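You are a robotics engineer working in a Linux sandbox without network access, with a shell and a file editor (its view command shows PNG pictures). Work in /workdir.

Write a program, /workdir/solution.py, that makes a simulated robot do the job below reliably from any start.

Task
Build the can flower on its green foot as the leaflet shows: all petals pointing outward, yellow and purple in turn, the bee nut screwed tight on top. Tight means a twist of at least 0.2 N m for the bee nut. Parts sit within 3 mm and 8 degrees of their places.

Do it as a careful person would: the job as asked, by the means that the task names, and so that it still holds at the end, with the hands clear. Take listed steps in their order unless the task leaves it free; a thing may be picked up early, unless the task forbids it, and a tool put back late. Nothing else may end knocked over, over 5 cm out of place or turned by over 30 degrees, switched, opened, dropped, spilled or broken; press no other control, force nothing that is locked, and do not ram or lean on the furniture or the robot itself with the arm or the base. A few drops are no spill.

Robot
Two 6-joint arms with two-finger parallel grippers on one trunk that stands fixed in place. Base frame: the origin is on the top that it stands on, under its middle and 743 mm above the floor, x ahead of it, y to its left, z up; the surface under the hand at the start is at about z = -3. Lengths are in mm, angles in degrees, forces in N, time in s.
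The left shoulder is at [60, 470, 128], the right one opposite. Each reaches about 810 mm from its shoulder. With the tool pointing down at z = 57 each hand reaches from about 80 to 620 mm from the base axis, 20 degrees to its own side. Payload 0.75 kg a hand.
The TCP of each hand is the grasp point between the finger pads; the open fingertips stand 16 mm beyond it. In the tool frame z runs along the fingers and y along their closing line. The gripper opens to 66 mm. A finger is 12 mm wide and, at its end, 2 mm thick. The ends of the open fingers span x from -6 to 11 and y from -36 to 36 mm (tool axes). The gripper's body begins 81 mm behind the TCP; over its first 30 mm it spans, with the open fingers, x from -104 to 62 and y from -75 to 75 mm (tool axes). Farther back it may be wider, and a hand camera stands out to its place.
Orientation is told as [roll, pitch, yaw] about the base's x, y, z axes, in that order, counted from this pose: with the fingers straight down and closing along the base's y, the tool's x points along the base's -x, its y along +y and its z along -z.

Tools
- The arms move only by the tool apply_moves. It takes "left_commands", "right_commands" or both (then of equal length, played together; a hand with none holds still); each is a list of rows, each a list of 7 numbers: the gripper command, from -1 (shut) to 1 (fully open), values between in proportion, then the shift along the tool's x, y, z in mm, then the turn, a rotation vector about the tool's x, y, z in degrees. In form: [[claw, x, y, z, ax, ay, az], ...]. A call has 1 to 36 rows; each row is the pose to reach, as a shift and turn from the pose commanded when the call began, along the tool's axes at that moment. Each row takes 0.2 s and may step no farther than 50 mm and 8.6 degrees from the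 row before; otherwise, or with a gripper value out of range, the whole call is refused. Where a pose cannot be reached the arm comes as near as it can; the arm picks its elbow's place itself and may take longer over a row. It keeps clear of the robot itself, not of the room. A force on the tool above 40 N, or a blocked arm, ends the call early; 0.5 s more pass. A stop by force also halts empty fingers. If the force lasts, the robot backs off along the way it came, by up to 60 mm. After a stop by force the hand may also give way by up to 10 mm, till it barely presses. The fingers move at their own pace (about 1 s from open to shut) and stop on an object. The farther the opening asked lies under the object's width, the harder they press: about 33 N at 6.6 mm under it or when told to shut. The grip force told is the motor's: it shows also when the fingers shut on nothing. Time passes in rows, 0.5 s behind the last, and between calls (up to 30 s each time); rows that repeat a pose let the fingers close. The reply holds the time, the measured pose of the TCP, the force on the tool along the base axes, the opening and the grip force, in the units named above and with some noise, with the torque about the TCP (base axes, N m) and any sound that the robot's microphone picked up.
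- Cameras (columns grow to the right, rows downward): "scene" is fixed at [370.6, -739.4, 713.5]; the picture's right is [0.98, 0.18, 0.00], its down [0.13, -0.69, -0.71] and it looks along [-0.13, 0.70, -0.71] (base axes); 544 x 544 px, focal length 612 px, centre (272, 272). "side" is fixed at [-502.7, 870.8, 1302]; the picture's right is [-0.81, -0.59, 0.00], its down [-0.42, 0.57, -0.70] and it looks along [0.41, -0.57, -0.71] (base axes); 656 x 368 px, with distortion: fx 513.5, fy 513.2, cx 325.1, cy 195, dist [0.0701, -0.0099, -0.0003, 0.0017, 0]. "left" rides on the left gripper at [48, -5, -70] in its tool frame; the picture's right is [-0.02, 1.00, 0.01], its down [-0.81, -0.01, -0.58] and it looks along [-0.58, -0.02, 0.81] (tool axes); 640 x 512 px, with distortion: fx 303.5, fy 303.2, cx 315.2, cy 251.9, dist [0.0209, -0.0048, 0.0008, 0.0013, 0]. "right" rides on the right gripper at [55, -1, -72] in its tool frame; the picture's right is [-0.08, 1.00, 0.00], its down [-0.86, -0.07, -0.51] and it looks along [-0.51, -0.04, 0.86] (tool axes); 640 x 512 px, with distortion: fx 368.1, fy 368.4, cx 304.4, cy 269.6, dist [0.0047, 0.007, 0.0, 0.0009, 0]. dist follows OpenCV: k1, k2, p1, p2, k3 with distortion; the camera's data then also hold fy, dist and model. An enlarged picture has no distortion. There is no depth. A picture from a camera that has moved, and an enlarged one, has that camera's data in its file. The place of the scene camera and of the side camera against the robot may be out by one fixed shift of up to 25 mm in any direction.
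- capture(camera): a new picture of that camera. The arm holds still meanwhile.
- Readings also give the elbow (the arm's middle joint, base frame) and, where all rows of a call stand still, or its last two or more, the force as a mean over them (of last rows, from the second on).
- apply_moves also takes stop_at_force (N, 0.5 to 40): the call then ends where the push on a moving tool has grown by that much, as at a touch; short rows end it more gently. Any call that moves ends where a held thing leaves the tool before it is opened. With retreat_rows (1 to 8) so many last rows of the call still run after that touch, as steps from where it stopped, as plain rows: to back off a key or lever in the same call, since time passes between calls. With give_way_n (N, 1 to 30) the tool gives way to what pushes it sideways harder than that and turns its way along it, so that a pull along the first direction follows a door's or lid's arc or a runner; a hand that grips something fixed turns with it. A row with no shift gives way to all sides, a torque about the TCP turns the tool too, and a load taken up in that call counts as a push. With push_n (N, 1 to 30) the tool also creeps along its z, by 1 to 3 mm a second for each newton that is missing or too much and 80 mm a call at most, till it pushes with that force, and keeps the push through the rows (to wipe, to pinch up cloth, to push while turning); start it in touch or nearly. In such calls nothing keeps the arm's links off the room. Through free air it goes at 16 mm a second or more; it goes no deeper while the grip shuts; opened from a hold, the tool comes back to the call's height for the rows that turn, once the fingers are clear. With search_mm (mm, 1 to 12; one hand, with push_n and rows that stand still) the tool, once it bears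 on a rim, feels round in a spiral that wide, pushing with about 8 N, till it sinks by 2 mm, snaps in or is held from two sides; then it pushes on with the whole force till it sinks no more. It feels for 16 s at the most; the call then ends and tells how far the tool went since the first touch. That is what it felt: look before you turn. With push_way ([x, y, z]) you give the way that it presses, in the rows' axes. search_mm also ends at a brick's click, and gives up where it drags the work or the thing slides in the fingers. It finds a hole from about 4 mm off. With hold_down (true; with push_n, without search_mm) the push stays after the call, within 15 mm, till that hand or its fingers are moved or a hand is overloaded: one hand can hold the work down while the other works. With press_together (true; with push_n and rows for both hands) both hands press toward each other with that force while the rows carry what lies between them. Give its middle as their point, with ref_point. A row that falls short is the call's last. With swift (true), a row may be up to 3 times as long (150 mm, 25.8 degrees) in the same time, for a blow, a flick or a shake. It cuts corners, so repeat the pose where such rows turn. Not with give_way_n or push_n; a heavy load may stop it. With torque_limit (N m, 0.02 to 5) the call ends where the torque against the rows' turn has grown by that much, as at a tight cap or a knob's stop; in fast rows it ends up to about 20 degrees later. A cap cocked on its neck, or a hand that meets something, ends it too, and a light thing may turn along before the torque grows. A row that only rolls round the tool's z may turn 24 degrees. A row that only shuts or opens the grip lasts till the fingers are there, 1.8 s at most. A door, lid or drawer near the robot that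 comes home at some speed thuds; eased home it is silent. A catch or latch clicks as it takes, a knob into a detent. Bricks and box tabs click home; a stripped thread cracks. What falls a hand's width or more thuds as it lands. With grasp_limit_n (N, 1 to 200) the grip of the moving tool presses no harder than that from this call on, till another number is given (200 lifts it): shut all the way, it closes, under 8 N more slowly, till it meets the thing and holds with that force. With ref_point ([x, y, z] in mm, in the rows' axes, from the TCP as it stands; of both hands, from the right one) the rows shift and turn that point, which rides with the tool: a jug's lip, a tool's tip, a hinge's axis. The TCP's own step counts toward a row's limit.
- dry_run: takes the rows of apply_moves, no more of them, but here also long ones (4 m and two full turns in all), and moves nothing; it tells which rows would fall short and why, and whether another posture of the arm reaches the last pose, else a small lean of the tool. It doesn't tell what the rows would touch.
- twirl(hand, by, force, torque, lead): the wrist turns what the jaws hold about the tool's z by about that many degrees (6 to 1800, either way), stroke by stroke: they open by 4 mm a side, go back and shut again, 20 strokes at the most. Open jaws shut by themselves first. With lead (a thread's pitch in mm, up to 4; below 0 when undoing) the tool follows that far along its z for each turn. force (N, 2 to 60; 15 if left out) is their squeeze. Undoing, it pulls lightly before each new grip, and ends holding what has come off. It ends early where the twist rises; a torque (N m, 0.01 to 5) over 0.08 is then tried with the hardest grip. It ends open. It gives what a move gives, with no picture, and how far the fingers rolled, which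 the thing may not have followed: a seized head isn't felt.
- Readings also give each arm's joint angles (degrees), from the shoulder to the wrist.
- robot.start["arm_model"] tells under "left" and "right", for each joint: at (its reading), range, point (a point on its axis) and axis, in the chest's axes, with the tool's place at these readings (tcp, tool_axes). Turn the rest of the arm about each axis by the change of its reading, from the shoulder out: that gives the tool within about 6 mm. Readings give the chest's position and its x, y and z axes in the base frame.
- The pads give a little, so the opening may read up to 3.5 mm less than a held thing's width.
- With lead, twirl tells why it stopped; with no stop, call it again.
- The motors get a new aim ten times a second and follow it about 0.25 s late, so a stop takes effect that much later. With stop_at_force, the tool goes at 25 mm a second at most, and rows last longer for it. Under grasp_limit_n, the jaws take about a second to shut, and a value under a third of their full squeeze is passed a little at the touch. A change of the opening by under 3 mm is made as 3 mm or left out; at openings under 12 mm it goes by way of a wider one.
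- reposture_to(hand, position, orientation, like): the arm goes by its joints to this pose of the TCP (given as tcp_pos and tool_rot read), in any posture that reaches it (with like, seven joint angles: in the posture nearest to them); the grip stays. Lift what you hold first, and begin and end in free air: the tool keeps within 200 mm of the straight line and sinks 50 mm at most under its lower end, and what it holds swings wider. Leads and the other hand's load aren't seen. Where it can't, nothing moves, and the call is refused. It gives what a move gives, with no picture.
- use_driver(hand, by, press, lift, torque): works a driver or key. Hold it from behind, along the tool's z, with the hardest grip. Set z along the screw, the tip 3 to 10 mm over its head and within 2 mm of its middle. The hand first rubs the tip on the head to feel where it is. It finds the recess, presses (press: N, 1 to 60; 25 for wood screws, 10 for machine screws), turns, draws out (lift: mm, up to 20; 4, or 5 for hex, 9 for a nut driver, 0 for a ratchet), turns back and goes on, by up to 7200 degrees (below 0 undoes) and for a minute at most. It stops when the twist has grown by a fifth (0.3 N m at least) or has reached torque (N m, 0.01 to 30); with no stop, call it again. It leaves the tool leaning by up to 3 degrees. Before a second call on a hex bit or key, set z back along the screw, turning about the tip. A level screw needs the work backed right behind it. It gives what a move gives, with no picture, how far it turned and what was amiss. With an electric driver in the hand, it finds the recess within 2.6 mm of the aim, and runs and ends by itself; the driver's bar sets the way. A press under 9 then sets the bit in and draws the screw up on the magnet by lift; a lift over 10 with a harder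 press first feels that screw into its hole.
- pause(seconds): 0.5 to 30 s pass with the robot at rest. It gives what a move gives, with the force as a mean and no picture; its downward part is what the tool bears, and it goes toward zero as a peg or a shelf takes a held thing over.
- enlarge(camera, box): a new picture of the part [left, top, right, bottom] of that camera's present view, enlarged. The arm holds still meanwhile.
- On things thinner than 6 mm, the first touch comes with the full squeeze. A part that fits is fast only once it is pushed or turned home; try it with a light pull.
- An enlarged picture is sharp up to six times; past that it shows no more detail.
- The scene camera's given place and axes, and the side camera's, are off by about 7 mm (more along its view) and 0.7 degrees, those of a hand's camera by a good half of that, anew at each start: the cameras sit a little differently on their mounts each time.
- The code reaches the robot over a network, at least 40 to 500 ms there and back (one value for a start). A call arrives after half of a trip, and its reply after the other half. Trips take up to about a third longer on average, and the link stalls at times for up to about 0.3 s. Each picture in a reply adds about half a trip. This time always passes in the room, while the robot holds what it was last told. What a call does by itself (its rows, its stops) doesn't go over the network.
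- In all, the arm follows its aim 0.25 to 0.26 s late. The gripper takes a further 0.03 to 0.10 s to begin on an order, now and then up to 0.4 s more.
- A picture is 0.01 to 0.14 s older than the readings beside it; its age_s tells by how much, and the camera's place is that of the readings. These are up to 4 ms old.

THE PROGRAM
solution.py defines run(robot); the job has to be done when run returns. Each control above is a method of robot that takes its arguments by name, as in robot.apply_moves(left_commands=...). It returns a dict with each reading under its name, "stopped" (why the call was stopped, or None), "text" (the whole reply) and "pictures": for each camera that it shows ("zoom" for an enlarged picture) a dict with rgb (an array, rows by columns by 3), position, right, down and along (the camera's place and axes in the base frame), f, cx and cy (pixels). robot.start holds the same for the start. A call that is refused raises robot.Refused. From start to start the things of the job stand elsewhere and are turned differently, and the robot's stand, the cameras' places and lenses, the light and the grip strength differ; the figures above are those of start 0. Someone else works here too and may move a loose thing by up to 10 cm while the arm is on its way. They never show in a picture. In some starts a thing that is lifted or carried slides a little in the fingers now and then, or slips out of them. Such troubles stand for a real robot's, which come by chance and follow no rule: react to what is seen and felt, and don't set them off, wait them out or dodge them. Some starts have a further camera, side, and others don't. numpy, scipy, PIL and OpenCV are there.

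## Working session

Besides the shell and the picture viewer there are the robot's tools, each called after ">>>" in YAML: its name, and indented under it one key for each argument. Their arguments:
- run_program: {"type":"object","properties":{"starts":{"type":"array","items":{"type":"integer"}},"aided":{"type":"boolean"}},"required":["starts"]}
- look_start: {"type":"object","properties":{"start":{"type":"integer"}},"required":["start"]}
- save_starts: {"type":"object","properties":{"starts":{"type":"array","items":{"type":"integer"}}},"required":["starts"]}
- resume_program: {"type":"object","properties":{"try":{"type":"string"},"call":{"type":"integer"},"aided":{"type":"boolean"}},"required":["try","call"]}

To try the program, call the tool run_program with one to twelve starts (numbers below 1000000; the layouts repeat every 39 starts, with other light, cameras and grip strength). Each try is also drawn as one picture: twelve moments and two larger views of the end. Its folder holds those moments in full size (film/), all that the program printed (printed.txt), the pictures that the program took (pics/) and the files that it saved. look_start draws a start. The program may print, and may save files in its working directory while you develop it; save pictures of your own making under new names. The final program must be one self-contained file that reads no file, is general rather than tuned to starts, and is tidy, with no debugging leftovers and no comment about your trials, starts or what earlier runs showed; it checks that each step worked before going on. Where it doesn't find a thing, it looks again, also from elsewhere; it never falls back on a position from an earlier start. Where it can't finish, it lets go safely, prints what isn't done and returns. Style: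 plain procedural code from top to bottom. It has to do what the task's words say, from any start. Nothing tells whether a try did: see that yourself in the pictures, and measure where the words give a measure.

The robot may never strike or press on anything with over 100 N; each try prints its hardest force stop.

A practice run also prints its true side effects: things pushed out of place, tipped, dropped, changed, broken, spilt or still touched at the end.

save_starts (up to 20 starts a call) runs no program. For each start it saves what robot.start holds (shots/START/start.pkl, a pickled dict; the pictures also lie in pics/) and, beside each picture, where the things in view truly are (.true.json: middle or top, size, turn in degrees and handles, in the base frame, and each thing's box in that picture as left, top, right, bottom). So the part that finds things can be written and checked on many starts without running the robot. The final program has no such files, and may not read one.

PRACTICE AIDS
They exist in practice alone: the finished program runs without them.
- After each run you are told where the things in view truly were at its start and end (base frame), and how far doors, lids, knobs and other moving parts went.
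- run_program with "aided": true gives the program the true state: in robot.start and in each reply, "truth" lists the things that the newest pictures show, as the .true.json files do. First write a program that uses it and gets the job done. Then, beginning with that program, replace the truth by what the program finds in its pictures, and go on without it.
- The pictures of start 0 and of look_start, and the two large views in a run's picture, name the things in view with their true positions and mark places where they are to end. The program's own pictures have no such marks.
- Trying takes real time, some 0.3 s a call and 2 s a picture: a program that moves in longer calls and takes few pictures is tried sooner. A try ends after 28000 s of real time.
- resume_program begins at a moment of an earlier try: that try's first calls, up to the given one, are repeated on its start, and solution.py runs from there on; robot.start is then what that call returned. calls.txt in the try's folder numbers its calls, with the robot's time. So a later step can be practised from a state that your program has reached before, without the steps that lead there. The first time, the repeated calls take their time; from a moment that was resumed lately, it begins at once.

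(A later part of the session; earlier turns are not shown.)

```bash
cd /workdir && cat src/80_handling.py src/90_job.py
```

```text
# ---------------------------------------------------------------- taking parts, and putting them in their places

def lose(part):
    part["state"] = "lost"
    raise Setback(f"the {part['kind']} is not where it was")


def reach_for(hand, goal, depth):
    """Brings the open fingers down round a part, which stands in between them by this depth."""
    above = poised(hand, goal, FINGERTIP, 4.0)
    travel(hand, joints_for(hand, above @ shift(z=-depth - 18)), rest=0)
    for back, across in ((depth, 1.5), (0, 0.8)):
        glide(hand, above @ shift(z=-back), step=6)
        settle(hand, above @ shift(z=-back), FINGERTIP, across)
    for tolerance in (0.9, 1.1, 1.4, 1.4):
        if abs(dip(hand, goal, FINGERTIP)) < tolerance:
            break


def take_hold(hand, part, grasp, play=PLAY):
    ARMS[hand]["gap"] = grip_width(part["kind"]) + play
    reach_for(hand, part["pose"] @ grasp, 22 if part["kind"] == "bee" else 9)
    part["grasp"] = inv(part["pose"]) @ tool_pose(hand)
    part["grasp"] = part["grasp"] @ shift(y=moved(inv(part["grasp"]), moved(grasp, FINGERTIP))[1])
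    set_gap(hand, 0)


def has_slipped(hand):
    part = ARMS[hand]["load"]
    return not by_blade(part["grasp"]) and finger_gap(hand) < max(3.0, grip_width(part["kind"]) - 7)


def pick(hand, part, grasp):
    """Takes a loose part, if the grasp still suits it after a last look, lifts it, and sees how it is held."""
    kind, planned, cost = part["kind"], dict(part), start_costs(part, grasp[None], 0)[HANDS.index(hand), 0]
    ARMS[hand]["gap"] = max(LOOKING_GAP, grip_width(kind) + 2 * PLAY)
    if not go_and_look(hand, part["pose"] @ grasp, part):
        lose(part)
    if not same_part(part, planned, 8) or start_costs(part, grasp[None], 0)[HANDS.index(hand), 0] > cost + 3:
        return
    take_hold(hand, part, grasp)
    part["state"], ARMS[hand]["load"] = "held", part
    part.pop("seat", None)
    glide(hand, shift(z=20) @ tool_pose(hand), step=6)
    if has_slipped(hand) or not look_in_hand(hand):
        raise Setback(f"the {kind} is not held well")


def draw_back(hand, part, distance=25):
    """Opens the fingers a little and draws them back from a part."""
    tool, ARMS[hand]["load"] = tool_pose(hand), None
    set_gap(hand, grip_width(part["kind"]) + PLAY)
    glide(hand, tool @ shift(z=-distance), step=7, rest=0, free=False)


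def let_go(hand, part, state):
    """Leaves a part where it is. Tells the tool's pose at that."""
    tool = tool_pose(hand)
    part.update(state=state, pose=tool @ inv(part.pop("grasp")))
    draw_back(hand, part)
    return tool


def hand_over(hand, petal, place):
    """Holds a petal up by its blade or its tab, and lets the other hand take it by its knob."""
    kind, taker = petal["kind"], place["taker"]
    travel(hand, joints_for(hand, place["pose"] @ petal["grasp"]))
    if not look_in_hand(hand):
        raise Setback(f"the {kind} is not seen in the hand")
    holder, grasp, ARMS[taker]["gap"] = hand, petal["grasp"], LOOKING_GAP
    petal.update(state="loose", pose=tool_pose(hand) @ inv(grasp))
    try:
        move = plan(petal, [dict(goal, hands=[taker]) for goal in slot_goals(petal)], regrasp=False)
        if not move or not go_and_look(taker, petal["pose"] @ move["grasp"], petal):
            raise Setback(f"the {kind} cannot be handed over there")
        take_hold(taker, petal, move["grasp"], 2 * PLAY)
        if abs(finger_gap(taker) - grip_width(kind)) > 3.5:
            raise Setback(f"the other hand has missed the {kind}")
        holder, grasp = taker, petal["grasp"]
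    finally:
        petal.update(state="held", grasp=grasp)
        ARMS[holder]["load"] = petal
        draw_back(other(holder), petal, 45)
    petal["setbacks"] = 0
    look_in_hand(taker)


def put_down(hand, part, place):
    """Sets a part on the table for a new grasp."""
    goal = shift(z=place["rises"][0]) @ place["pose"] @ part["grasp"]
    travel(hand, joints_for(hand, shift(z=19) @ goal))
    look_in_hand(hand)
    goal = shift(z=place["rises"][0]) @ place["pose"] @ part["grasp"]
    above = poised(hand, goal, FINGERTIP, 8.0)
    glide(hand, above, step=6)
    settle(hand, above, FINGERTIP, 3.0)
    for rise in (2.5, 0.0, -1.5):
        short = dip(hand, shift(z=rise) @ goal, FINGERTIP, free=False)
        if short > 3 or short + rise < 1:
            break
    let_go(hand, part, "loose")
    part["pose"] = shift(z=-lowest_point(part)) @ part["pose"]


def set_aside(hand, tree):
    """Lays what the hand holds on a free spot, if need be just as it hangs in the fingers."""
    part = ARMS[hand]["load"]
    places = table_places(part, tree)
    for spot, yaw in itertools.product(free_spots(part, tree), range(0, 360, 60)):
        pose = turn("z", yaw) @ turn("y", 180) @ inv(part["grasp"])
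        lowest = min(moved(pose, SHAPES[part["kind"]]["hull"])[:, 2].min(), -FINGERTIP[2] - 2)
        places.append(dict(pose=shift(*spot, WORLD["table"] - lowest) @ pose, rises=(1.0, 20.0), cost=20.0))
    move = plan(part, places, regrasp=False)
    if not move:
        raise Setback(f"there is no place for the {part['kind']}")
    put_down(hand, part, move["place"])


def follow_anchor(part):
    """Lets the rest of the flower follow the pose of its foot or of one of its discs."""
    rings = [foot()] + stacked()
    heights = [0.0] + [seat_height(ring["level"]) + ring["rise"] for ring in rings[1:]]
    base = part["pose"][:3, 3] - UP * heights[[ring is part for ring in rings].index(True)]
    for ring, height in zip(rings, heights):
        ring["pose"] = frame(ring["pose"][:3, :3], base + UP * height)
    for petal in parts_that_are("built"):
        if "petal" in petal["kind"]:
            petal["pose"] = slot_pose(disc_for(petal), petal["slot"])


def find_flower(hand):
    """Looks for the flower round the place where it stood."""
    part = anchor()
    kind, known = part["kind"], part["pose"]
    rest = shift(z=-WORLD["table"]) @ known
    for joints in overviews(hand, known[:3, 3]):
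        travel(hand, joints)
        wide = take_picture(hand)
        for patch in patches(~grown(~grown(colour_mask(wide, part["colour"]), 6), 6), 1000)[:3]:
            place = on_level(wide, outline_of(patch), rest[2, 3] + 10).mean(0)
            guess = likely_poses(wide, kind, patch, place, turned_rests(kind, [rest]), 1)[0]
            part["pose"] = guess = twisted_like(kind, guess, known)
            follow_anchor(part)
            found = look_at(hand, part)
            part["pose"] = part["pose"] if found else known
            follow_anchor(part)
            if found:
                return True
    return False


def look_at_flower(hand, near, part, points=None):
    """Measures by its foot or a disc where the flower stands now, and how that disc is turned."""
    before = part["pose"]
    if not go_and_look(hand, near, part, points):
        raise Setback("the flower has been moved" if find_flower(hand) else "the flower is not seen")
    follow_anchor(part)
    if norm(six_of(inv(before) @ part["pose"]) * [1, 1, 1, 0, 0, 0.6]) > 8:
        raise Setback("the flower has been moved")


def look_at_rod(hand, near):
    """Measures where the flower stands now, and then from close by where the tip of its rod is."""
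    look_at_flower(hand, near, anchor())
    tip = dict(kind="tip", pose=shift(*rod_top()))
    travel(hand, close_views(hand, near, foot(), circle(4, 0, 12) + rod_top())[0])
    picture = zoom_on(hand, part_cloud(tip), 6.0)
    sighting = fit_pose(picture, "tip", tip["pose"], screens_in(picture, rod_top(), foot()), 3.0, (2.0, 0.1))
    if sighting["score"] > 0.6:
        top = on_level(picture, pixels(picture, sighting["local"][:3, 3]), rod_top()[2] - WORLD["table"])[0]
        ray = top - camera_of(picture)[:3, 3]
        doubt = np.eye(2) + 5 * np.outer(ray[:2], ray[:2]) / ray[2] ** 2
        foot()["pose"] = shift(*np.linalg.solve(doubt, (top - rod_top())[:2])) @ foot()["pose"]
        follow_anchor(foot())


def approach(hand, part, pose):
    """Carries a part to just over a pose, and sees there how it is held."""
    for aside in (0, 20, -20):
        view = shift(z=16 + abs(aside)) @ pose @ part["grasp"] @ shift(y=aside)
        if not aside or joint_room(joints_for(hand, view)) > 0 and clearances(hand, [view], obstacles())[0] > 3:
            travel(hand, joints_for(hand, view), rest=1)
            before = part["grasp"]
            if look_in_hand(hand):
                break
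    else:
        raise Setback(f"the {part['kind']} is not seen in the hand")
    if norm(six_of(inv(before) @ part["grasp"]) * [1, 1, 1, 0.4, 0.4, 0.4]) > 4:
        raise Setback(f"the {part['kind']} has slid in the fingers")


def hover(hand, part, pose, lead):
    """Poises the held part's leading point over where a pose puts it. After some misses it tries a little aside."""
    tries = len(part["failed"])
    pose = shift(*circle(1.0 * (tries > 2 and tries % 2), 0, 1, 60 * tries)[0]) @ pose
    point = moved(inv(part["grasp"]), lead)
    above = poised(hand, pose @ part["grasp"], point, 7.0)
    glide(hand, above, step=2.5)
    settle(hand, above, point, 0.5)
    return pose @ part["grasp"], point


def enter(hand, part, pose, lead):
    """Lowers the held part's leading point into the mouth where a pose puts it."""
    mouth, point = hover(hand, part, pose, lead)
    if all(dip(hand, shift(z=-depth) @ mouth, point, free=False) > depth - 3 for depth in (4.5, 6.0)):
        glide(hand, shift(z=14) @ mouth, step=5)
        raise Setback(f"the {part['kind']} did not go in")


def thread(hand, part, place):
    """Slides a part down the rod, as far as the hand can follow it."""
    over_rod = shift(z=place["rises"][-1] - 10) @ place["pose"] @ part["grasp"]
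    look_at_rod(hand, over_rod)
    seat = frame(place["pose"][:3, :3], foot()["pose"][:3, 3] + UP * seat_height(place["level"]))
    mouth = frame(seat[:3, :3], rod_top())
    approach(hand, part, mouth)
    enter(hand, part, mouth, np.zeros(3))
    tree, rise = obstacles(), 0.0
    while rise < place["rises"][0] and ease(hand, [shift(z=rise) @ seat @ part["grasp"]], finger_gap(hand) + PLAY, tree)[0] < 0.5:
        rise += 2
    glide(hand, shift(z=rise) @ seat @ part["grasp"], step=7, free=False)
    near = let_go(hand, part, "built")
    part.update(pose=seat, level=place["level"])
    confirm(hand, part, near)


def plant(hand, petal, place):
    """Pushes a petal's tab into a slot of its disc."""
    disc = disc_for(petal)
    rim = moved(disc["pose"], circle(SLOT_RADIUS[disc["kind"]] + 6, PLATE_HEIGHT + 1, 18))
    look_at_flower(hand, place["pose"] @ petal["grasp"], disc, np.vstack([rim, moved(place["pose"], circle(6, 1, 10))]))
    tab = SHAPES[petal["kind"]]["hull"][:, 2].min()
    approach(hand, petal, shift(z=-tab) @ aligned(slot_pose(disc, place["slot"]), UP + disc["pose"][:3, 2]))
    look_past_fingers(hand, disc)
    seat = aligned(slot_pose(disc, place["slot"]), UP + disc["pose"][:3, 2])
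    enter(hand, petal, shift(z=-tab) @ seat, UP * tab)
    glide(hand, shift(z=-0.7) @ seat @ petal["grasp"], step=3, free=False)
    look_in_hand(hand)
    goal, point = seat @ petal["grasp"], moved(inv(petal["grasp"]), UP * tab)
    for least in (1.0, 2.5):
        if least < miss_of(hand, goal, point)[2] < 6:
            dip(hand, shift(z=-1.5) @ goal, point, free=False)
    miss = miss_of(hand, goal, point)
    if norm(miss[:2]) > 5 or miss[2] > 3.5:
        glide(hand, shift(z=18) @ tool_pose(hand), step=5)
        raise Setback(f"the {petal['kind']} has missed its slot")
    true_up(hand, disc)
    near = let_go(hand, petal, "built")
    petal["slot"] = place["slot"]
    follow_anchor(disc)
    confirm(hand, petal, near)


def true_up(hand, disc):
    """Turns a disc that has crept round the rod back, by the petal that the hand holds in it."""
    swing = np.clip(wrap(disc_yaw(disc["kind"]) - bearing(disc["pose"][:3, 0]), 60), -8, 8)
    if abs(swing) > 4:
        turned = disc["pose"] @ turn("z", swing)
        glide(hand, turned @ inv(disc["pose"]) @ tool_pose(hand), step=1, free=False)
        disc["pose"] = turned


def confirm(hand, part, near):
    """Looks whether a part sits in its place on the flower. If not, it is booked as loose or as lost."""
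    seat, ARMS[hand]["gap"] = part["pose"], LOOKING_GAP
    allowed = [4, 2, 7] if "petal" in part["kind"] else [8, 80, 15]
    for joints in close_views(hand, near, part):
        travel(hand, joints)
        if look_at(hand, part):
            error = six_of(inv(seat) @ part["pose"])
            if np.less([norm(error[:2]), abs(error[2]), norm(error[3:5])], allowed).all():
                part["checked"] = len(parts_that_are("built"))
                return
    part.update(state="lost" if part["pose"] is seat else "loose", seat=seat)
    look_at_flower(hand, over_flower(hand), anchor())
    raise Setback(f"the {part['kind']} is not seen in its place")


def nearer_hand():
    return min(HANDS, key=lambda hand: norm(rod_top() - ARMS[hand]["shoulder"]))


def over_flower(hand):
    """A tool pose from which the camera looks down on the flower."""
    return shift(*rod_top()) @ turn("z", bearing(rod_top() - ARMS[hand]["shoulder"])) @ turn("y", 160) @ turn("z", 150)


def inspect(petals):
    """Looks whether these petals, all of one disc, still sit in their slots."""
    hand = nearer_hand()
    ARMS[hand]["gap"] = FULL_GAP
    look_at_flower(hand, over_flower(hand), anchor(), np.vstack([part_cloud(petal)[::20] for petal in petals]))
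    for petal in petals:
        confirm(hand, petal, over_flower(hand))




# ---------------------------------------------------------------- the job

ORDER = ["foot"] + STACK[:4] + 6 * ["large petal"] + STACK[4:6] + 6 * ["small petal"] + STACK[6:]
PATIENCE = 40


def kinds_due():
    """The kinds of the parts that the flower still lacks, in the leaflet's order."""
    due = list(ORDER)
    for part in parts_that_are("built"):
        if part["kind"] in due:
            due.remove(part["kind"])
    return due


def goals_for(part):
    return slot_goals(part) if "petal" in part["kind"] else rod_goals(len(stacked()))


def is_awkward(part):
    """Whether this is a petal that does not lie upright, or is not held by its knob."""
    if "petal" in part["kind"] and part["state"] == "held":
        return by_blade(part["grasp"]) or moved(part["grasp"], FINGERTIP)[2] < 0
    return "petal" in part["kind"] and part["pose"][2, 2] < 0.6


def in_the_way(part):
    """Whether the flower will spread over this part, or hem it in, before its turn comes."""
    kind, pose = part["kind"], part["pose"]
    if kind == kinds_due()[0] or part["removals"] > 1 or norm((pose - foot()["pose"])[:2, 3]) > 220:
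        return False
    level = max(level + ("petal" in kind) for level, ring in enumerate(STACK) if kind in (ring, PETAL_OF.get(ring)))
    flower = flower_to_come(level)
    if cKDTree(np.vstack(flower)[:, :2], balanced_tree=False).query(part_cloud(part)[::5, :2])[0].min() < 8:
        return True
    grasps, own = grasps_for(kind)
    return start_costs(part, grasps, own, flower).min() > start_costs(part, grasps, own).min() + 2.5


def free_of_flower(part):
    return obstacles(part, [circle(radius, 0, 90) + foot()["pose"][:3, 3] - 30 * UP for radius in (50, 80, 110)])


def next_move():
    """The part to deal with now, and its next move. Parts in the way go first, then those that lie awkwardly."""
    kind = kinds_due()[0]
    if not parts_that_are("held") and kind in ("leaves", "large disc"):
        for part in filter(in_the_way, parts_that_are("loose")):
            move = plan(part, table_places(part, free_of_flower(part)), regrasp=False)
            if move:
                return part, move
    if not parts_that_are("held") and len(stacked()) < 3 and not nut_can_be_turned(rod_top()):
        move = foot_move()
        if move:
            return foot(), move
    if not parts_that_are("held") and "petal" in kind:
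        share_out_slots(parts_that_are("loose", kind=kind))
    parts = parts_that_are("held") or sorted(parts_that_are("loose", kind=kind), key=lambda part: (
        len(part["failed"]) // 3, not is_awkward(part), norm((part["pose"] - foot()["pose"])[:2, 3]) / 200 - part["effort"]))
    for part in parts:
        move = plan(part, goals_for(part) + (meeting_places(part) if is_awkward(part) else []))
        if move:
            return part, move
        part["setbacks"] += 3
    for near in parts_that_are("loose") if not parts_that_are("held") else ():
        if near["kind"] != kind and near["removals"] < 2 and norm(middle_of(near) - middle_of(parts[0])) < 90:
            move = plan(near, table_places(near, free_of_flower(near)), regrasp=False)
            if move:
                return near, move
    if parts[0]["state"] == "loose" and parts[0]["setbacks"] > 14:
        lose(parts[0])
    raise Setback(f"there is no way to get a {kind} to its place")


def carry_out(part, move):
    """Makes one move with a part. If that fails, moves like it become dearer."""
    hand, place = move["hand"], move["place"]
    part["failed"].append((hand, (part if part["state"] == "loose" else place)["pose"] @ move["grasp"]))
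    part["setbacks"] = part["setbacks"] + 1 if part["state"] == "held" else 0
    if part["state"] == "loose":
        pick(hand, part, move["grasp"])
    elif part["kind"] == "foot":
        slide_foot(hand, move["grasp"], place)
    elif "taker" in place:
        hand_over(hand, part, place)
    elif "slot" in place:
        plant(hand, part, place)
    elif "level" in place and part["kind"] == "bee":
        start_nut(hand, part)
    elif "level" in place:
        thread(hand, part, place)
    else:
        put_down(hand, part, place)
    part["failed"].pop()


def note_slip(hand):
    """Books that a part has left the fingers. Right over its place, it may have dropped into it."""
    part = ARMS[hand]["load"]
    tool, pose = let_go(hand, part, "lost"), part["pose"]
    for place in goals_for(part) if part["kind"] == kinds_due()[0] else ():
        if norm((place["pose"] - pose)[:2, 3]) < 6 and angle_between(place["pose"][:3, 0], pose[:3, 0]) < 7.5:
            part.update(state="built", pose=place["pose"], slot=place.get("slot"), level=place.get("level"))
            return confirm(hand, part, tool)
    raise Setback(f"the {part['kind']} has slipped out of the fingers")


def give_up_search(kind):
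    """A part that was let go in its place, and is found nowhere else, is taken to be hidden there."""
    for part in parts_that_are("lost", kind=kind):
        if "seat" in part:
            print(f"A {kind} could not be checked.")
            part.update(state="built", pose=part.pop("seat"), checked=len(ORDER) + 1)
            return
    raise Setback(f"no {kind} is found")


def unchecked_petals():
    """The petals of the highest disc that have not been seen in place since the last part was added."""
    count = len(parts_that_are("built"))
    return [petal for petal in parts_that_are("built", kind=PETAL_OF.get(anchor()["kind"], "none")) if petal["checked"] < count]


def take_step():
    """Does the next thing that is to be done."""
    kind = (kinds_due() + [None])[0]
    for hand in HANDS:
        part = ARMS[hand]["load"]
        if part and has_slipped(hand):
            return note_slip(hand)
        if part and (part["kind"] != kind or part["setbacks"] > 3):
            part["removals"] += 1
            return set_aside(hand, free_of_flower(part))
    if not kind and stacked()[-1]["twist"] < TIGHT:
        return screw_nut(stacked()[-1])
    if kind in ("spacer", "small disc", "dome", None) and unchecked_petals():
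        return inspect(unchecked_petals())
    if not parts_that_are("held") and not search(kind) and not parts_that_are("loose", kind=kind):
        return give_up_search(kind)
    if kind == "foot":
        part = parts_that_are("loose", kind=kind)[0]
        return part.update(state="built", pose=levelled(kind, part["pose"]))
    return carry_out(*next_move())


def work_left():
    """What is still to be done, in words."""
    if kinds_due():
        return kinds_due() + ["tightening the nut"]
    return ["tightening the nut"] * (stacked()[-1]["twist"] < TIGHT) or ["the last check"] * bool(unchecked_petals())


def build_flower():
    least, idle = len(work_left()), 0
    while work_left() and idle < PATIENCE:
        attempt(take_step)
        least, idle = min(least, len(work_left())), idle + 1 if len(work_left()) >= least else 0


def clear_hands():
    """Lays down what is still held, and parks the hands."""
    for hand in 3 * HANDS:
        if ARMS[hand]["load"]:
            attempt(set_aside, hand, free_of_flower(ARMS[hand]["load"]))
    for hand in HANDS:
        attempt(travel, hand, PARKED)


def run(robot):
    begin(robot)
    survey()
    build_flower()
    clear_hands()
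    if work_left():
        print(f"Not done: {', '.join(work_left())}.")
    else:
        print(f"The flower is built; the wrist read {stacked()[-1]['twist']} N m at the nut.")
```

```bash
cd /workdir && cat src/50_fitting.py src/85_nut.py
```

```text
# ---------------------------------------------------------------- finding a part's pose in a picture

GOOD_FIT = 0.55


def facing_edges(shape, eye):
    """Which edge samples show from this place in the part's frame, unless something is in front."""
    edges = shape["edges"]
    first, second = (np.einsum("ij,ij->i", eye - edges[:, :3], edges[:, i:i + 3]) > 0 for i in (6, 9))
    return np.flatnonzero(np.where(edges[:, 12] < 0, first & second, (first != second) | (first & (edges[:, 12] > 0))))


def behind(points, eye, planes, margin=0.0):
    """Which points a convex solid hides from the eye."""
    slope = (eye - points) @ planes[:, :3].T
    crossing = (margin - points @ planes[:, :3].T - planes[:, 3]) / np.where(slope == 0, 1e-9, slope)
    return np.where(slope < 0, crossing, 0).max(1, initial=0) < np.where(slope >= 0, crossing, 1).min(1, initial=1)


def hand_screens(hand, gap, part=None):
    """What the hand and its load put in the camera's way, as (pose, planes) in the tool frame."""
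    screens, load = [(np.eye(4), planes_of(corners)) for corners in finger_solids(gap)], ARMS[hand]["load"]
    if load and load is not part:
        screens += [(inv(load["grasp"]), planes) for planes in SHAPES[load["kind"]]["planes"]]
    return screens


def part_screens(place, part=None):
    """What stands in a camera's way near a place, as (pose, planes)."""
    fingers = [(tool_pose(hand), planes_of(corners)) for hand in offering_hands() for corners in finger_solids(finger_gap(hand))]
    return fingers + [(near["pose"], planes) for near in parts_that_are("loose", "built")
                      if near is not part and norm((middle_of(near) - place)[:2]) < 100
                      for planes in SHAPES[near["kind"]]["planes"]]


def screens_in(picture, place, part=None):
    tool = pose_at(picture["hand"], picture["joints"])
    return [(tool @ pose, planes) for pose, planes in hand_screens(picture["hand"], picture["gap"], part)] + \
        part_screens(place, part)


def unscreened(points, eye, screens, margin=0.3):
    free = np.ones(len(points), bool)
    for pose, planes in screens:
        back = inv(pose)
        free[free] = ~behind(moved(back, points[free]), moved(back, eye), planes, margin)
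    return free


def middle_of(part):
    return moved(part["pose"], SHAPES[part["kind"]]["middle"])


def seen_edges(picture, kind, pose, screens):
    """The edge samples that the picture shows, and their share of those that face the camera."""
    shape, camera = SHAPES[kind], camera_of(picture)
    eye = moved(inv(pose), camera[:3, 3])
    chosen = facing_edges(shape, eye)
    for piece, planes in enumerate(shape["planes"]):
        chosen = chosen[(shape["edges piece"][chosen] == piece) | ~behind(shape["edges"][chosen, :3], eye, planes, -0.05)]
    points = moved(pose, shape["edges"][chosen, :3])
    shown = inside(picture, pixels(picture, moved(inv(camera), points))) & unscreened(points, camera[:3, 3], screens)
    return shape["edges"][chosen[shown]], shown.sum() / max(len(shown), 1)


def drawn_edges(picture, local, edges):
    """The pixels of edge samples, and the edges' normals in the picture."""
    spots = pixels(picture, moved(local, edges[:, :3]))
    ways = unit(pixels(picture, moved(local, edges[:, :3] + 0.1 * edges[:, 3:6])) - spots)
    return spots, ways[:, ::-1] * [-1, 1]


def contrasts(picture, spots, normals, reach):
    """The strength of an edge of the right direction at each offset along the normals."""
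    step = max(0.5, reach / 20)
    offsets = np.arange(-int(reach / step) - 2, int(reach / step) + 3) * step
    grid = spots[:, None] + normals[:, None] * offsets[:, None]
    left, middle, right = (cv2.remap(picture["rgb"], np.float32(grid + side * normals[:, None, ::-1] * [-1.5, 1.5]),
                                     None, cv2.INTER_LINEAR, borderMode=cv2.BORDER_REPLICATE) for side in (-1, 0, 1))
    mean = (left + middle + right) / 3
    across = norm(mean[:, 2:] - mean[:, :-2], axis=2) / min(2 * step, 3)
    return offsets[1:-1], np.maximum(across - norm(left - right, axis=2)[:, 1:-1] / 3, 0)


def nearest_edges(picture, spots, normals, reach):
    """How far along each normal the picture's edge lies, and whether there is one."""
    offsets, strength = contrasts(picture, spots, normals, reach)
    before, at, after = strength[:, :-2], strength[:, 1:-1], strength[:, 2:]
    peaks = at * (at >= before) * (at > after) * (at > 1.5)
    best = np.arange(len(spots)), (np.sqrt(peaks) * np.exp(-1.2 * (offsets[1:-1] / reach) ** 2)).argmax(1)
    fine = 0.5 * (before - after)[best] / np.minimum((before - 2 * at + after)[best], -1e-6)
    return offsets[1:-1][best[1]] + np.clip(fine, -1, 1) * (offsets[1] - offsets[0]), peaks[best] > 0


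def edge_slopes(picture, local, edges, normals):
    """How many pixels each edge moves for a shift or a turn in the part's own frame."""
    points = moved(local, edges[:, :3])
    pull = np.c_[normals, -(normals * points[:, :2]).sum(1) / points[:, 2]] * picture["focal"] / points[:, 2:]
    pull = pull @ local[:3, :3]
    return np.c_[pull, np.radians(np.cross(edges[:, :3], pull))]


def slide_onto_edges(picture, local, edges, reach, depth):
    """Shifts a pose in the camera's frame to where most of its edges meet edges of the picture."""
    spots, normals = drawn_edges(picture, local, edges)
    ray = moved(local, edges[:, :3]).mean(0)
    per_mm = picture["focal"] / ray[2]
    steps = np.linspace(-reach, reach, 2 * int(min(reach * per_mm / 1.5, 12)) + 3)
    shifts = np.array(list(itertools.product(steps, steps, np.linspace(-depth, depth, 5))))
    shifts = shifts * [1, 1, 0] + shifts[:, 2:] * unit(ray)
    travels = shifts @ local[:3, :3] @ edge_slopes(picture, local, edges, normals)[:, :3].T
    offsets, strength = contrasts(picture, spots, normals, np.abs(travels).max())
    strength = cv2.GaussianBlur(strength / (strength + 8), (3, 1), 0.6)
    cells = np.round((travels - offsets[0]) / (offsets[1] - offsets[0])).astype(int)
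    return shift(*shifts[strength[np.arange(len(edges)), cells].sum(1).argmax()]) @ local


def fit_pose(picture, kind, pose, screens=(), reach=2.0, slack=(8.0, 8.0)):
    """Fits a part's edges to the picture. Slack tells how many mm and degrees the given pose may be off."""
    camera = camera_of(picture)
    prior = local = inv(camera) @ pose
    stiffness = np.diag(np.repeat(slack, 6 // len(slack)) ** -2.0)
    per_mm = picture["focal"] / max(moved(local, SHAPES[kind]["middle"])[2], 40)
    widest = max(3.0, per_mm * min(reach, SHAPES[kind]["radius"] / 20))
    for turn_number, window in enumerate([*np.geomspace(widest, 2.5, 7), 2.5, 2.5]):
        if turn_number % 4 == 0:
            edges, shown = seen_edges(picture, kind, camera @ local, screens)
            if len(edges) < 20:
                return dict(kind=kind, pose=pose, score=0.0, shown=0.0)
        if turn_number == 0:
            local = slide_onto_edges(picture, local, edges[::1 + len(edges) // 160], reach, slack[0] / 2)
        spots, normals = drawn_edges(picture, local, edges)
        gaps, found = nearest_edges(picture, spots, normals, window)
        slopes, step = edge_slopes(picture, local, edges, normals), np.zeros(6)
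        for width in window / np.array([1, 2, 3.5]):
            weights = found / (1 + ((gaps - slopes @ step) / width) ** 2) ** 2 * 1200 / len(edges) / window ** 2
            knowledge = slopes.T @ (slopes * weights[:, None])
            step = np.linalg.solve(knowledge + stiffness, slopes.T @ (weights * gaps) + stiffness @ six_of(inv(local) @ prior))
        local = local @ nudge(step)
    score = np.mean(found & (np.abs(gaps - slopes @ step) < max(0.8, 0.1 * per_mm)))
    return dict(kind=kind, pose=camera @ local, local=local, score=score, shown=shown, hand=picture["hand"],
                joints=picture["joints"], scale=WORLD["scale"], doubt=inv(knowledge + stiffness))


def paint_share(picture, sighting, colour, screens):
    """The share of a part's painted surface that shows this colour, glare left out."""
    shape, local = SHAPES[sighting["kind"]], sighting["local"]
    skin, eye = shape["skin"][shape["painted"]], inv(local)[:3, 3]
    skin = skin[np.einsum("ij,ij->i", unit(eye - skin[:, :3]), skin[:, 3:]) > 0.3]
    spots = pixels(picture, moved(local, skin[:, :3]))
    spots = spots[inside(picture, spots) & unscreened(moved(sighting["pose"], skin[:, :3]), camera_of(picture)[:3, 3], screens)]
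    right = values_at(colour_mask(picture, colour), spots)
    glare = ~right & (values_at(picture["rgb"], spots).max(1, initial=0) > 205) & (values_at(tones(picture)[1], spots) < 0.3)
    return right.sum() / (3 + np.sum(~glare))


def turned_rests(kind, rests):
    """The given poses, each turned about the vertical in fine steps."""
    period, step = SHAPES[kind]["period"], min(20.0, 300 / SHAPES[kind]["radius"])
    return [turn("z", angle) @ rest for rest in rests
            for angle in np.arange(0, max(period, 1) if abs(rest[2, 2]) > 0.9999 else 360, step)]


def likely_poses(picture, kind, patch, place, rests, count):
    """The best of the given ways to lie near a place, by coarse edges and by a patch of the part's colour."""
    shape, camera = SHAPES[kind], camera_of(picture)
    back = inv(camera)
    cell = max(0.5, shape["radius"] / 42)
    shrink = min(1.0, moved(back, place)[2] / picture["focal"] / cell)
    small = dict(focal=picture["focal"] * shrink, centre=(picture["centre"] + 0.5) * shrink - 0.5)
    corner = pixels(small, moved(back, place)) - 64
    small["centre"] = small["centre"] - corner
    rgb, paint = (cv2.warpAffine(cv2.resize(image, None, fx=shrink, fy=shrink, interpolation=cv2.INTER_AREA),
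                                 np.c_[np.eye(2), -corner], (128, 128), borderMode=cv2.BORDER_REPLICATE)
                  for image in (picture["rgb"], np.float32(patch)))
    slope = (cv2.Sobel(rgb, -1, 1, 0) + 1j * cv2.Sobel(rgb, -1, 0, 1)) / 8
    grain = (slope ** 2).sum(2) / ((np.abs(slope) ** 2).sum(2) + 60)
    waves = np.fft.fftfreq(128) ** 2
    grain, paint = np.fft.fft2(grain) * np.exp(-16 * (waves + waves[:, None])), np.fft.fft2(paint)
    skin, ranked = shape["skin"][shape["painted"]], []
    for rest in rests:
        local = back @ shift(*(place - moved(rest, shape["middle"]))[:2], WORLD["table"]) @ rest
        eye = inv(local)[:3, 3]
        spots, normals = drawn_edges(small, local, shape["edges"][facing_edges(shape, eye)])
        facing = np.maximum(np.einsum("ij,ij->i", unit(eye - skin[:, :3]), skin[:, 3:]), 0)
        match = 0
        for seen, where, weights in ((grain, spots, (normals @ [1, 1j]) ** 2 / len(spots)),
                                     (paint, pixels(small, moved(local, skin[:, :3])), 0.3 * facing / (facing.sum() + 1e-6))):
            pattern = np.zeros((128, 128), np.complex64)
            np.add.at(pattern, tuple(np.round(where[:, ::-1]).astype(int).T % 128), weights)
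            match = match + seen * np.fft.fft2(pattern).conj()
        match = np.fft.ifft2(match).real
        way = wrap(np.array(np.unravel_index(match.argmax(), match.shape))[::-1], 128)
        middle = moved(camera @ local, shape["middle"])
        target = on_level(picture, pixels(picture, moved(back, middle)) + way / shrink, middle[2] - WORLD["table"])[0]
        ranked.append((match.max(), shift(*target - middle) @ camera @ local))
    chosen = []
    for _, pose in sorted(ranked, key=lambda entry: -entry[0]):
        if len(chosen) < count and all(np.trace(pose[:3, :3].T @ taken[:3, :3]) < 2.94 for taken in chosen):
            chosen.append(pose)
    return chosen


def right_way_round(picture, sighting):
    """Tells the two faces of a nut on its side apart: the one with the bee is full of sharp edges."""
    over = shift(z=NUT_HEIGHT * WORLD["scale"]) @ turn("x", 180)
    near, far = sorted((sighting["local"], sighting["local"] @ over), key=lambda local: -inv(local)[2, 3])
    figure, face, core, bore = (
        covered(picture, [moved(camera_of(picture) @ near, WORLD["scale"] * np.r_[circle(r, NUT_HEIGHT, 24), circle(r, z, 24)])])
        for r, z in ((9.5, NUT_HEIGHT + 10), (14, NUT_HEIGHT), (11, NUT_HEIGHT), (5, NUT_HEIGHT)))
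    per_mm = picture["focal"] / near[2, 3]
    busy = (steepness(picture) * per_mm > 0.35) & figure & (core | ~face) & ~bore & ~finger_mask(picture)
    local = near if busy.sum() > 22 * per_mm ** 2 else far
    return dict(sighting, local=local, pose=camera_of(picture) @ local)


def best_fit(picture, kind, colour, poses, part=None, **options):
    """The best fit from these poses, if it is good and the part has the colour that may be asked for."""
    screens, best = screens_in(picture, poses[0][:3, 3], part), None
    for pose in poses:
        sighting = fit_pose(picture, kind, pose, screens, **options)
        if 0.33 < sighting["score"]:
            again = fit_pose(picture, kind, sighting["pose"], screens, **dict(options, reach=1.2))
            sighting = again if again["score"] > sighting["score"] - 0.03 else sighting
        better = sighting["score"] > (best["score"] if best else GOOD_FIT)
        if better and (not colour or paint_share(picture, sighting, colour, screens) > 0.35):
            best = dict(sighting, colour=colour)
            if best["score"] > 0.85:
                break
    return right_way_round(picture, best) if best and colour == "brass" and best["pose"][2, 2] < 0.9 else best


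def ways_to_lie(kind, thorough):
    """The poses in which a part is looked for: the common ones, or the rare ones and any slant."""
    rests = SHAPES[kind]["rests"]
    if not thorough:
        return turned_rests(kind, rests.values() if "petal" in kind else [rests["upright"]])
    slants = [turn("y", pitch) @ turn("x", roll) for pitch in (-40, -12, 15) for roll in range(15, 360, 30)]
    if "petal" not in kind:
        slants = [*list(rests.values())[1:], turn("x", 20)]
    return turned_rests(kind, [shift(z=-moved(pose, SHAPES[kind]["hull"])[:, 2].min()) @ pose for pose in slants])


# ---------------------------------------------------------------- the bee nut

NUT_HEIGHT, NUT_GAP, BEE_WIDTH, PITCH = 12.0, 36.0, 20.5, 1.0
PRESS = 22.0
# Twists in N m as the wrist reads them. That counts its friction too, so it has to show twice what is asked.
SEATED, TIGHT = 0.12, 0.42


def upright_grasp(height):
    return shift(z=height * WORLD["scale"]) @ grasp_of(0, *LEANS[0])


def stroke_for(hand, grasp, top):
    """The longest run of yaws, clockwise, through which the hand can turn the nut on a rod with this top."""
    yaws, tree, free = np.arange(0, -720, -10), obstacles(), True
    for rise in (14, -9):
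        tools = np.array([shift(*top + UP * rise) @ turn("z", yaw) @ grasp for yaw in yaws])
        joints = joints_for(hand, tools)
        middles, radii = arm_balls(hand, tools, NUT_GAP)
        free &= (joint_room(joints) > 3) & (ball_room(middles, radii, tree, 12.0)[:, radii > 15].min(1) > 4)
    free[1:] &= np.abs(np.diff(joints, axis=0)).max(1) < 30
    return max((run[1:] for run in np.split(yaws, np.flatnonzero(~free))), key=len)


def turning_hands(top, least, height=GRIPS["bee"][1]):
    """The hands that can turn the nut by at least so many tens of degrees in one stroke."""
    return [hand for hand in HANDS if len(stroke_for(hand, upright_grasp(height), top)) >= least]


def nut_can_be_turned(top):
    return bool(turning_hands(top, 19, height=30))


def foot_move():
    """A short, free slide of the foot to where the nut can be turned, if there is one."""
    others = cKDTree(np.vstack([WORLD["fixed"], *map(part_cloud, parts_that_are("loose"))])[:, :2], balanced_tree=False)
    pose, toward = foot()["pose"], bearing(ARMS[nearer_hand()]["shoulder"] - rod_top())
    least = min(others.query(pose[:2, 3])[0] - 2, 62)
    for distance, aside in itertools.product(range(20, 141, 15), (0, -25, 25, -50, 50)):
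        way = circle(distance, 0, 1, toward + aside)[0]
        if others.query(between(pose[:3, 3], pose[:3, 3] + way, 5)[:, :2])[0].min() > least \
                and nut_can_be_turned(rod_top() + way - 10 * unit(way)):
            return plan(dict(foot()), [dict(pose=shift(*way) @ pose, rises=(0.0,), cost=0.0)], regrasp=False)
    return None


def slide_foot(hand, grasp, place):
    """Draws the foot, which is too heavy to lift, over the table by its rod."""
    ARMS[hand]["gap"] = LOOKING_GAP
    look_at_flower(hand, foot()["pose"] @ grasp, foot())
    take_hold(hand, foot(), grasp)
    goal = shift(*(place["pose"] - foot()["pose"])[:2, 3]) @ tool_pose(hand)
    try:
        glide(hand, goal, step=3, free=False)
        glide(hand, shift(*-np.clip(miss_of(hand, goal, FINGERTIP)[:2], -25, 25)) @ goal, step=3, free=False)
    finally:
        let_go(hand, foot(), "built")
    foot()["pose"] = levelled("foot", foot()["pose"])
    look_at_flower(hand, foot()["pose"] @ grasp, foot())


def screw(hand, start, angles, force, point=FINGERTIP):
    """Turns a tool pose clockwise by these angles about a point of the tool, which bears down with a force in N.

    Tells the twist that this takes at the end.
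    """
    axis = shift(*moved(start, point))
    path = joints_for(hand, [axis @ shift(z=-PITCH * angle / 360) @ turn("z", -angle) @ inv(axis) @ start for angle in angles])
    heights = np.array([moved(pose_at(hand, path[0] + step), point)[2] for step in np.eye(7, 6)])
    bearing_down = np.degrees(heights[6] - heights[:6]) / 1000 / STIFFNESS
    follow(hand, path + np.outer(force, bearing_down), rest=0, free=False, swift=True)
    return LINK["last"][hand + "_ft_torque"][2]


def start_nut(hand, bee):
    """Sets the nut on the rod and turns it till it has caught, which a light pull tells."""
    yaws = stroke_for(hand, bee["grasp"], rod_top())
    if len(yaws) < 10:
        raise Setback("there is no room to turn the nut")
    look_at_rod(hand, shift(*rod_top()) @ turn("z", yaws[0]) @ bee["grasp"])
    approach(hand, bee, shift(*rod_top()) @ turn("z", yaws[0]))
    mouth, point = hover(hand, bee, shift(*rod_top()) @ turn("z", yaws[0]), np.zeros(3))
    for depth in (1.5, 3.5):
        dip(hand, shift(z=-depth) @ mouth, point, free=False)
    start, angles = tool_pose(hand), yaws[0] - yaws
    screw(hand, start, angles, 2.0, point)
    if dip(hand, shift(z=4) @ tool_pose(hand), point, free=False) > -2.6 or miss_of(hand, mouth, point)[2] > 2:
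        screw(hand, start, angles[::-2], 0.0, point)
        glide(hand, shift(z=14) @ tool_pose(hand), step=5)
        raise Setback("the nut has not caught")
    bee.update(state="built", level=len(stacked()), pose=aligned(tool_pose(hand) @ inv(bee.pop("grasp")), UP))
    bee["rise"], ARMS[hand]["load"] = (bee["pose"] - foot()["pose"])[2, 3] - seat_height(bee["level"]), None
    set_gap(hand, NUT_GAP)
    glide(hand, shift(z=30) @ tool_pose(hand), rest=0)


def look_at_nut(hand, bee):
    """Measures where the nut is on the rod, and so where the flower stands."""
    seen = look_at(hand, bee, 6.0) and bee["pose"][2, 2] > 0.999
    if seen:
        bee["rise"] = (bee["pose"] - foot()["pose"])[2, 3] - seat_height(bee["level"])
        follow_anchor(bee)
    return seen


def grip_nut(hand, bee, yaw, grasp):
    """Shuts the fingers, which stand open round the nut, on it."""
    goal = shift(*bee["pose"][:3, 3]) @ turn("z", yaw) @ grasp
    glide(hand, goal, step=4)
    settle(hand, goal, FINGERTIP, 0.7)
    if abs(miss_of(hand, goal, FINGERTIP)[2]) > 1.5:
        dip(hand, goal, FINGERTIP)
    set_gap(hand, 0)


def run_nut_down(hand, bee, yaws, grasp):
    """Turns the nut by its rim, stroke by stroke, till it meets the domed bead."""
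    for _ in range(3600 // (yaws[0] - yaws[-1])):
        grip_nut(hand, bee, yaws[0], grasp)
        start, angles = tool_pose(hand), yaws[0] - yaws[1::2]
        for piece in np.array_split(angles, 1 if bee["rise"] > 3 else len(angles) // 3):
            seated = screw(hand, start, piece, 0.5) > SEATED
            if seated:
                break
        set_gap(hand, NUT_GAP)
        screw(hand, start, np.linspace(piece[-1], 0, piece[-1] // 20 + 2), 0.0)
        if not look_at_nut(hand, bee):
            raise Setback("the nut is not seen")
        if seated and bee["rise"] < 3.5:
            return


def tighten(hand, bee, yaws):
    """Twists the nut home by its bee. The fingertips bear on its top, which keeps the foot from turning along."""
    grasp = upright_grasp(NUT_HEIGHT + 3)
    for yaw in yaws[:-9:6]:
        grip_nut(hand, bee, yaw, grasp)
        if finger_gap(hand) < BEE_WIDTH * WORLD["scale"]:
            set_gap(hand, finger_gap(hand) + 4)
            dip(hand, shift(z=-6) @ tool_pose(hand), FINGERTIP, free=False)
            set_gap(hand, 0)
            start, press = tool_pose(hand), PRESS % 4
            while press < PRESS and LINK["last"][hand + "_ft_force"][2] < PRESS + 4:
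                press += 4
                screw(hand, start, np.zeros(2), [press - 2, press])
            for angle in range(6, 91, 6):
                bee["twist"] = max(bee["twist"], screw(hand, start, [angle - 3, angle], press))
                if bee["twist"] >= TIGHT or finger_gap(hand) > BEE_WIDTH * WORLD["scale"] + 1:
                    break
            return
        set_gap(hand, NUT_GAP)


def screw_nut(bee):
    """Screws the nut, which has caught, down and tight."""
    grasp = upright_grasp(GRIPS["bee"][1])
    hand = max(HANDS, key=lambda hand: len(stroke_for(hand, grasp, rod_top())) - norm(tool_pose(hand)[:3, 3] - rod_top()) / 80)
    yaws = stroke_for(hand, grasp, rod_top())
    if len(yaws) < 10:
        raise Setback("there is no room to turn the nut")
    ARMS[hand]["gap"] = NUT_GAP
    travel(hand, joints_for(hand, shift(*bee["pose"][:3, 3] + 30 * UP) @ turn("z", yaws[0]) @ grasp))
    if not look_at_nut(hand, bee):
        look_at_flower(hand, tool_pose(hand), anchor())
        if not go_and_look(hand, tool_pose(hand), bee) or bee["pose"][2, 2] < 0.999:
            lose(bee)
        raise Setback("the nut is not seen well")
    settle(hand, shift(*bee["pose"][:3, 3] + 30 * UP) @ turn("z", yaws[0]) @ grasp, FINGERTIP, 1.5)
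    try:
        run_nut_down(hand, bee, yaws, grasp)
        tighten(hand, bee, yaws)
    finally:
        set_gap(hand, NUT_GAP)
        glide(hand, shift(z=35) @ tool_pose(hand), step=7, rest=0)
```

```bash
cd /workdir && cat dev/hooks.py dev/full.py dev/sb.sh dev/lg.sh dev/ed.py; ls runs | tail -30; df -h /workdir | tail -1
```

```text
# ======== development hooks
import pickle, time, os, sys
np.set_printoptions(precision=2, suppress=True, linewidth=200)
LOG = []; COUNT = dict(calls=0, pics=0); T0 = time.time(); DBG = open('dbg.txt', 'w', buffering=1)
def dbg(*a): print('[%d %.0fs p%d]' % (COUNT['calls'], LINK['last']['t'], COUNT['pics'] - 1), *a, file=DBG)
_call = call
def _strip(r):
    d = {a: b for a, b in r.items() if a != 'pictures'}
    if r.get('pictures'): d['pictures'] = {c: {a: b for a, b in p.items() if a != 'rgb'} for c, p in r['pictures'].items()}
    return d
def call(name, **k):
    if not LOG: LOG.append(('start', None, _strip(LINK['robot'].start), {}))
    COUNT['calls'] += 1; r = _call(name, **k); d = _strip(r)
    if r.get('pictures'):
        COUNT['pics'] += 1; d['npic'] = COUNT['pics']; d['q'] = {h: read_joints(h) for h in HANDS}
    if 'truth' in r: LINK['truth'] = r['truth']
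    if r.get('stopped'): dbg('STOPPED', name, r['stopped'])
    for line in r.get('text', '').split('\n'):
        if 'sound' in line or 'heard' in line: dbg('SOUND', line)
    LOG.append((name, k, d, {h: ARMS[h]['command'] for h in HANDS}))
    return r
def note(*a): NOTES.append((COUNT['pics'] - 1, pickle.dumps(a)))
NOTES = []
def save_log(): pickle.dump(LOG, open('log.pkl', 'wb')); pickle.dump(NOTES, open('notes.pkl', 'wb'))
def snap(light=False):
    W = dict(WORLD)
    if light: W.update(fixed=None, parts=[dict(p, sightings=[{'hand': s['hand']} for s in p['sightings']]) for p in W['parts']], sightings=[{k: s[k] for k in ('hand', 'joints')} for s in W['sightings']], clutter=None)
    return W, ARMS
def checkpoint(): pickle.dump(snap(), open('state_%d.pkl' % COUNT['calls'], 'wb'))
_parts_in = parts_in
def parts_in(picture, outline, thorough=False):
    t = time.process_time(); r = _parts_in(picture, outline, thorough); note('parts_in', outline, thorough, r, snap(True))
    if WORLD['surveyed'] and r: dbg('    parts_in', outline.mean(0).round(), round(spread(outline)), [(s['kind'], s['colour'], '%.2f' % s['score']) for s in r], round(time.process_time() - t, 1))
    return r
def desc(m):
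    if not m: return 'NONE'
    g=m['grasp']; return '%.1f %s az %.0f lean %.0f steps %d'%(m['cost'],m['hand'][0],wrap(bearing(g[:3,1])-90),np.degrees(np.arctan2(g[2,0],-g[2,2])),m['steps'])
def _wrap(name, after):
    f = globals()[name]
    def g(*a, **k):
        ctx = after(*a, **k); next(ctx)
        try: r = f(*a, **k)
        except Setback as e:
            try: ctx.send(e)
            except StopIteration: pass
            raise
        try: ctx.send(r)
        except StopIteration: pass
        return r
    globals()[name] = g
FITS = []
def _bf(*a, **k):
    r = yield
    FITS.append(r)
_wrap('best_fit', _bf)
def _fits(): return [('%.2f/%.2f' % (s['score'], s['shown']) if s else None) for s in FITS]
def _idx(part): return [p is part for p in WORLD['parts']].index(True)
def _la(hand, part, *a, **k):
    FITS.clear(); b = part['pose']; before = pickle.dumps(snap(True)); r = yield
    dbg('  look_at', part['kind'], r, _fits(), (part['pose'] - b)[:3, 3].round(1), six_of(inv(b) @ part['pose'])[3:].round(1)); note('look_at', hand, _idx(part), list(FITS), pickle.loads(before))
_wrap('look_at', _la)
def _lh(hand, *a, **k):
    FITS.clear(); part = ARMS[hand]['load']; b = inv(part['grasp']); before = pickle.dumps(snap(True)); r = yield
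    n = inv(part['grasp']); dbg('  in_hand', r, _fits(), 'gap', finger_gap(hand), (n - b)[:3, 3].round(1), rot_vector(n[:3, :3] @ b[:3, :3].T).round(1)); note('in_hand', hand, _idx(part), list(FITS), pickle.loads(before))
_wrap('look_in_hand', _lh)
def _co(part, move):
    if part['state'] == 'loose': checkpoint(); save_log()
    dbg('MOVE', part['kind'], part['colour'], part['state'], part['pose'][:3, 3].round(), 'tilt %.0f' % angle_between(part['pose'][:3, 2], UP), desc(move), move['place'].get('slot', move['place']['pose'][:3, 3].round() if 'taker' in move['place'] else '')); r = yield
    pass
_wrap('carry_out', _co)
def _di(hand, goal, point, free=True):
    m = miss_of(hand, goal, point); r = yield
    dbg('    dip', '' if free else 'push', round(m[2], 1), miss_of(hand, goal, point).round(1))
_wrap('dip', _di)
def _se(hand, goal, point, across, *a, **k):
    c = COUNT['calls']; m = miss_of(hand, goal, point); r = yield
    dbg('    settle', r or across, COUNT['calls'] - c, m.round(1), miss_of(hand, goal, point).round(1) if COUNT['calls'] > c else '')
_wrap('settle', _se)
def _gl(hand, goal, step=12.0, rest=1, free=True, **k):
    r = yield
    if not free and rest: dbg('    push', miss_of(hand, goal, FINGERTIP).round(1), LINK['last'][hand + '_ft_force'])
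_wrap('glide', _gl)
def restore(robot, f):
    W, A = pickle.load(open('/workdir/runs/' + f, 'rb')); LINK.update(robot=robot, last=robot.start); WORLD.update(W); ARMS.update(A); build_shapes(W['scale'])
def _ts():
    r = yield
    if isinstance(r, Setback): dbg('STEP-SETBACK', r)
_wrap('take_step', _ts)
for _n in ('search', 'set_aside', 'note_slip', 'find_flower'):
    def _w(*a, _n=_n, **k):
        c = COUNT['calls']; r = yield
        if COUNT['calls'] > c: dbg(_n.upper(), a[0], r, 'calls', COUNT['calls'] - c)
    _wrap(_n, _w)
_search0 = search
def search(kind):
    if COUNT['pics'] > 900: raise RuntimeError('too many pictures')
    return _search0(kind)
def _ro(hand, start, angles, force, *a, **k):
    r = yield
    b = [p for p in WORLD['parts'] if p['kind'] == 'bee'][0]
    dbg('    screw', round(angles[-1]), 'T', r, miss_of(hand, start, FINGERTIP).round(1), 'Fz', LINK['last'][hand + '_ft_force'][2], 'gap', finger_gap(hand), 'rise %.1f' % b.get('rise', 0))
_wrap('screw', _ro)
def _ti(*a):
    checkpoint(); r = yield
_wrap('tighten', _ti)
import traceback
def attempt(step, *a):
    try: step(*a)
    except Setback as e:
        if step is not take_step: dbg('SETBACK', step.__name__, e)
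    except (ValueError, IndexError, cv2.error): dbg('ERROR', traceback.format_exc())
for _n in ('inspect', 'confirm', 'screw_nut', 'give_up_search', 'look_on_flower'):
    def _w(*a, _n=_n, **k):
        c = COUNT['calls']
        if _n in ('inspect', 'screw_nut'): checkpoint(); dbg(_n.upper())
        r = yield
        if r: dbg(_n.upper(), r if not isinstance(r, list) else [(s['score'], s['pose'][:3, 3]) for s in r])
    _wrap(_n, _w)
_run = run
def finish():
    checkpoint(); save_log(); dbg('END', kinds_due()[:1], len(kinds_due()), [p['twist'] for p in WORLD['parts'] if p['kind'] == 'bee']); print(COUNT, round(time.time() - T0), round(time.process_time()))
_take_step = take_step
def take_step():
    if time.time() - T0 > 4500: raise RuntimeError('too long')
    return _take_step()
def _lp(hand, disc):
    b = disc['pose']; r = yield
    dbg('  past', '%.2f/%.2f' % (LAST[0]['score'], LAST[0]['shown']), (LAST[0]['pose'] - b)[:3, 3].round(1))
_wrap('look_past_fingers', _lp)
LAST = [None, None]
def _fp(picture, kind, pose, *a, **k):
    r = yield
    LAST[:] = r, pose
_wrap('fit_pose', _fp)
def _lr(hand, near):
    r = yield
    if not r: dbg('  tip', '%.2f/%.2f' % (LAST[0]['score'], LAST[0]['shown']), (rod_top() - LAST[1][:3, 3]).round(1)); note('tip', hand, 0, [LAST[0]], snap(True))
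_wrap('look_at_rod', _lr)
def _tu(hand, disc):
    b = disc['pose']; r = yield
    if disc['pose'] is not b: dbg('  TRUE_UP', round(wrap(bearing(disc['pose'][:3, 0]) - bearing(b[:3, 0])), 1))
_wrap('true_up', _tu)
PATIENCE=16
_bf0=build_flower
def build_flower():
    dbg(WORLD['calibration'],wanted(),[ARMS[h]['finger_score'] for h in HANDS],round(time.time()-T0),round(time.process_time())); _bf0()
def run(robot):
    try: _run(robot)
    except Exception as e: print(repr(e)[:100]); DBG.write(traceback.format_exc())
    finally: finish()
#!/bin/bash
# setbacks of a run
for d in /workdir/runs/$1_start*; do echo "== ${d##*start}: $(grep -E "SETBACK|ERROR|Error|SOUND|SEARCH|SET_ASIDE|FIND_FL|END|GIVE" $d/dbg.txt | sed -E 's/ [0-9]+s p/p/; s/STEP-SETBACK //; s/the //g; s/large petal/LP/g; s/small petal/SP/g; s/ None calls [0-9]+//; s/ out of fingers//; s/ to its place//; s/there is //' | cut -c1-70 | head -${2:-26} | tr '\n' ' ')"; done
#!/bin/bash
# usage: lg.sh run from to [grep -v pattern]
awk -v a=$2 -v b=$3 '{n=substr($1,2)+0; if(n>=a&&n<=b)print}' /workdir/runs/$1/dbg.txt | grep -Ev "${4:-XXXX}" | sed -E 's/ [0-9]+s p/ p/; s/-?0\. /0 /g; s/-?0\.\]/0]/g; s/ +/ /g; s/\[ /[/g; s/ \]/]/g; s/large petal/LP/g; s/small petal/SP/g; s/'"'"'//g; s/True/T/' | cut -c1-150
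def sub(f,a,b):
    f='/workdir/src/'+f if '/' not in f else f
    s=open(f).read(); assert s.count(a)==1,(f,a,s.count(a)); open(f,'w').write(s.replace(a,b))
036_start0
036_start1
036_start22
036_start29
037_start0
037_start2
037_start29
037_start3
037_start4
037_start5
037_start6
037_start7
038_start10
038_start11
038_start12
038_start13
038_start2
038_start7
038_start8
038_start9
039_start12
039_start13
039_start14
039_start15
039_start16
039_start17
039_start18
039_start19
039_start20
039_start21
/dev/vda        252G   12G   70G  15% /
```

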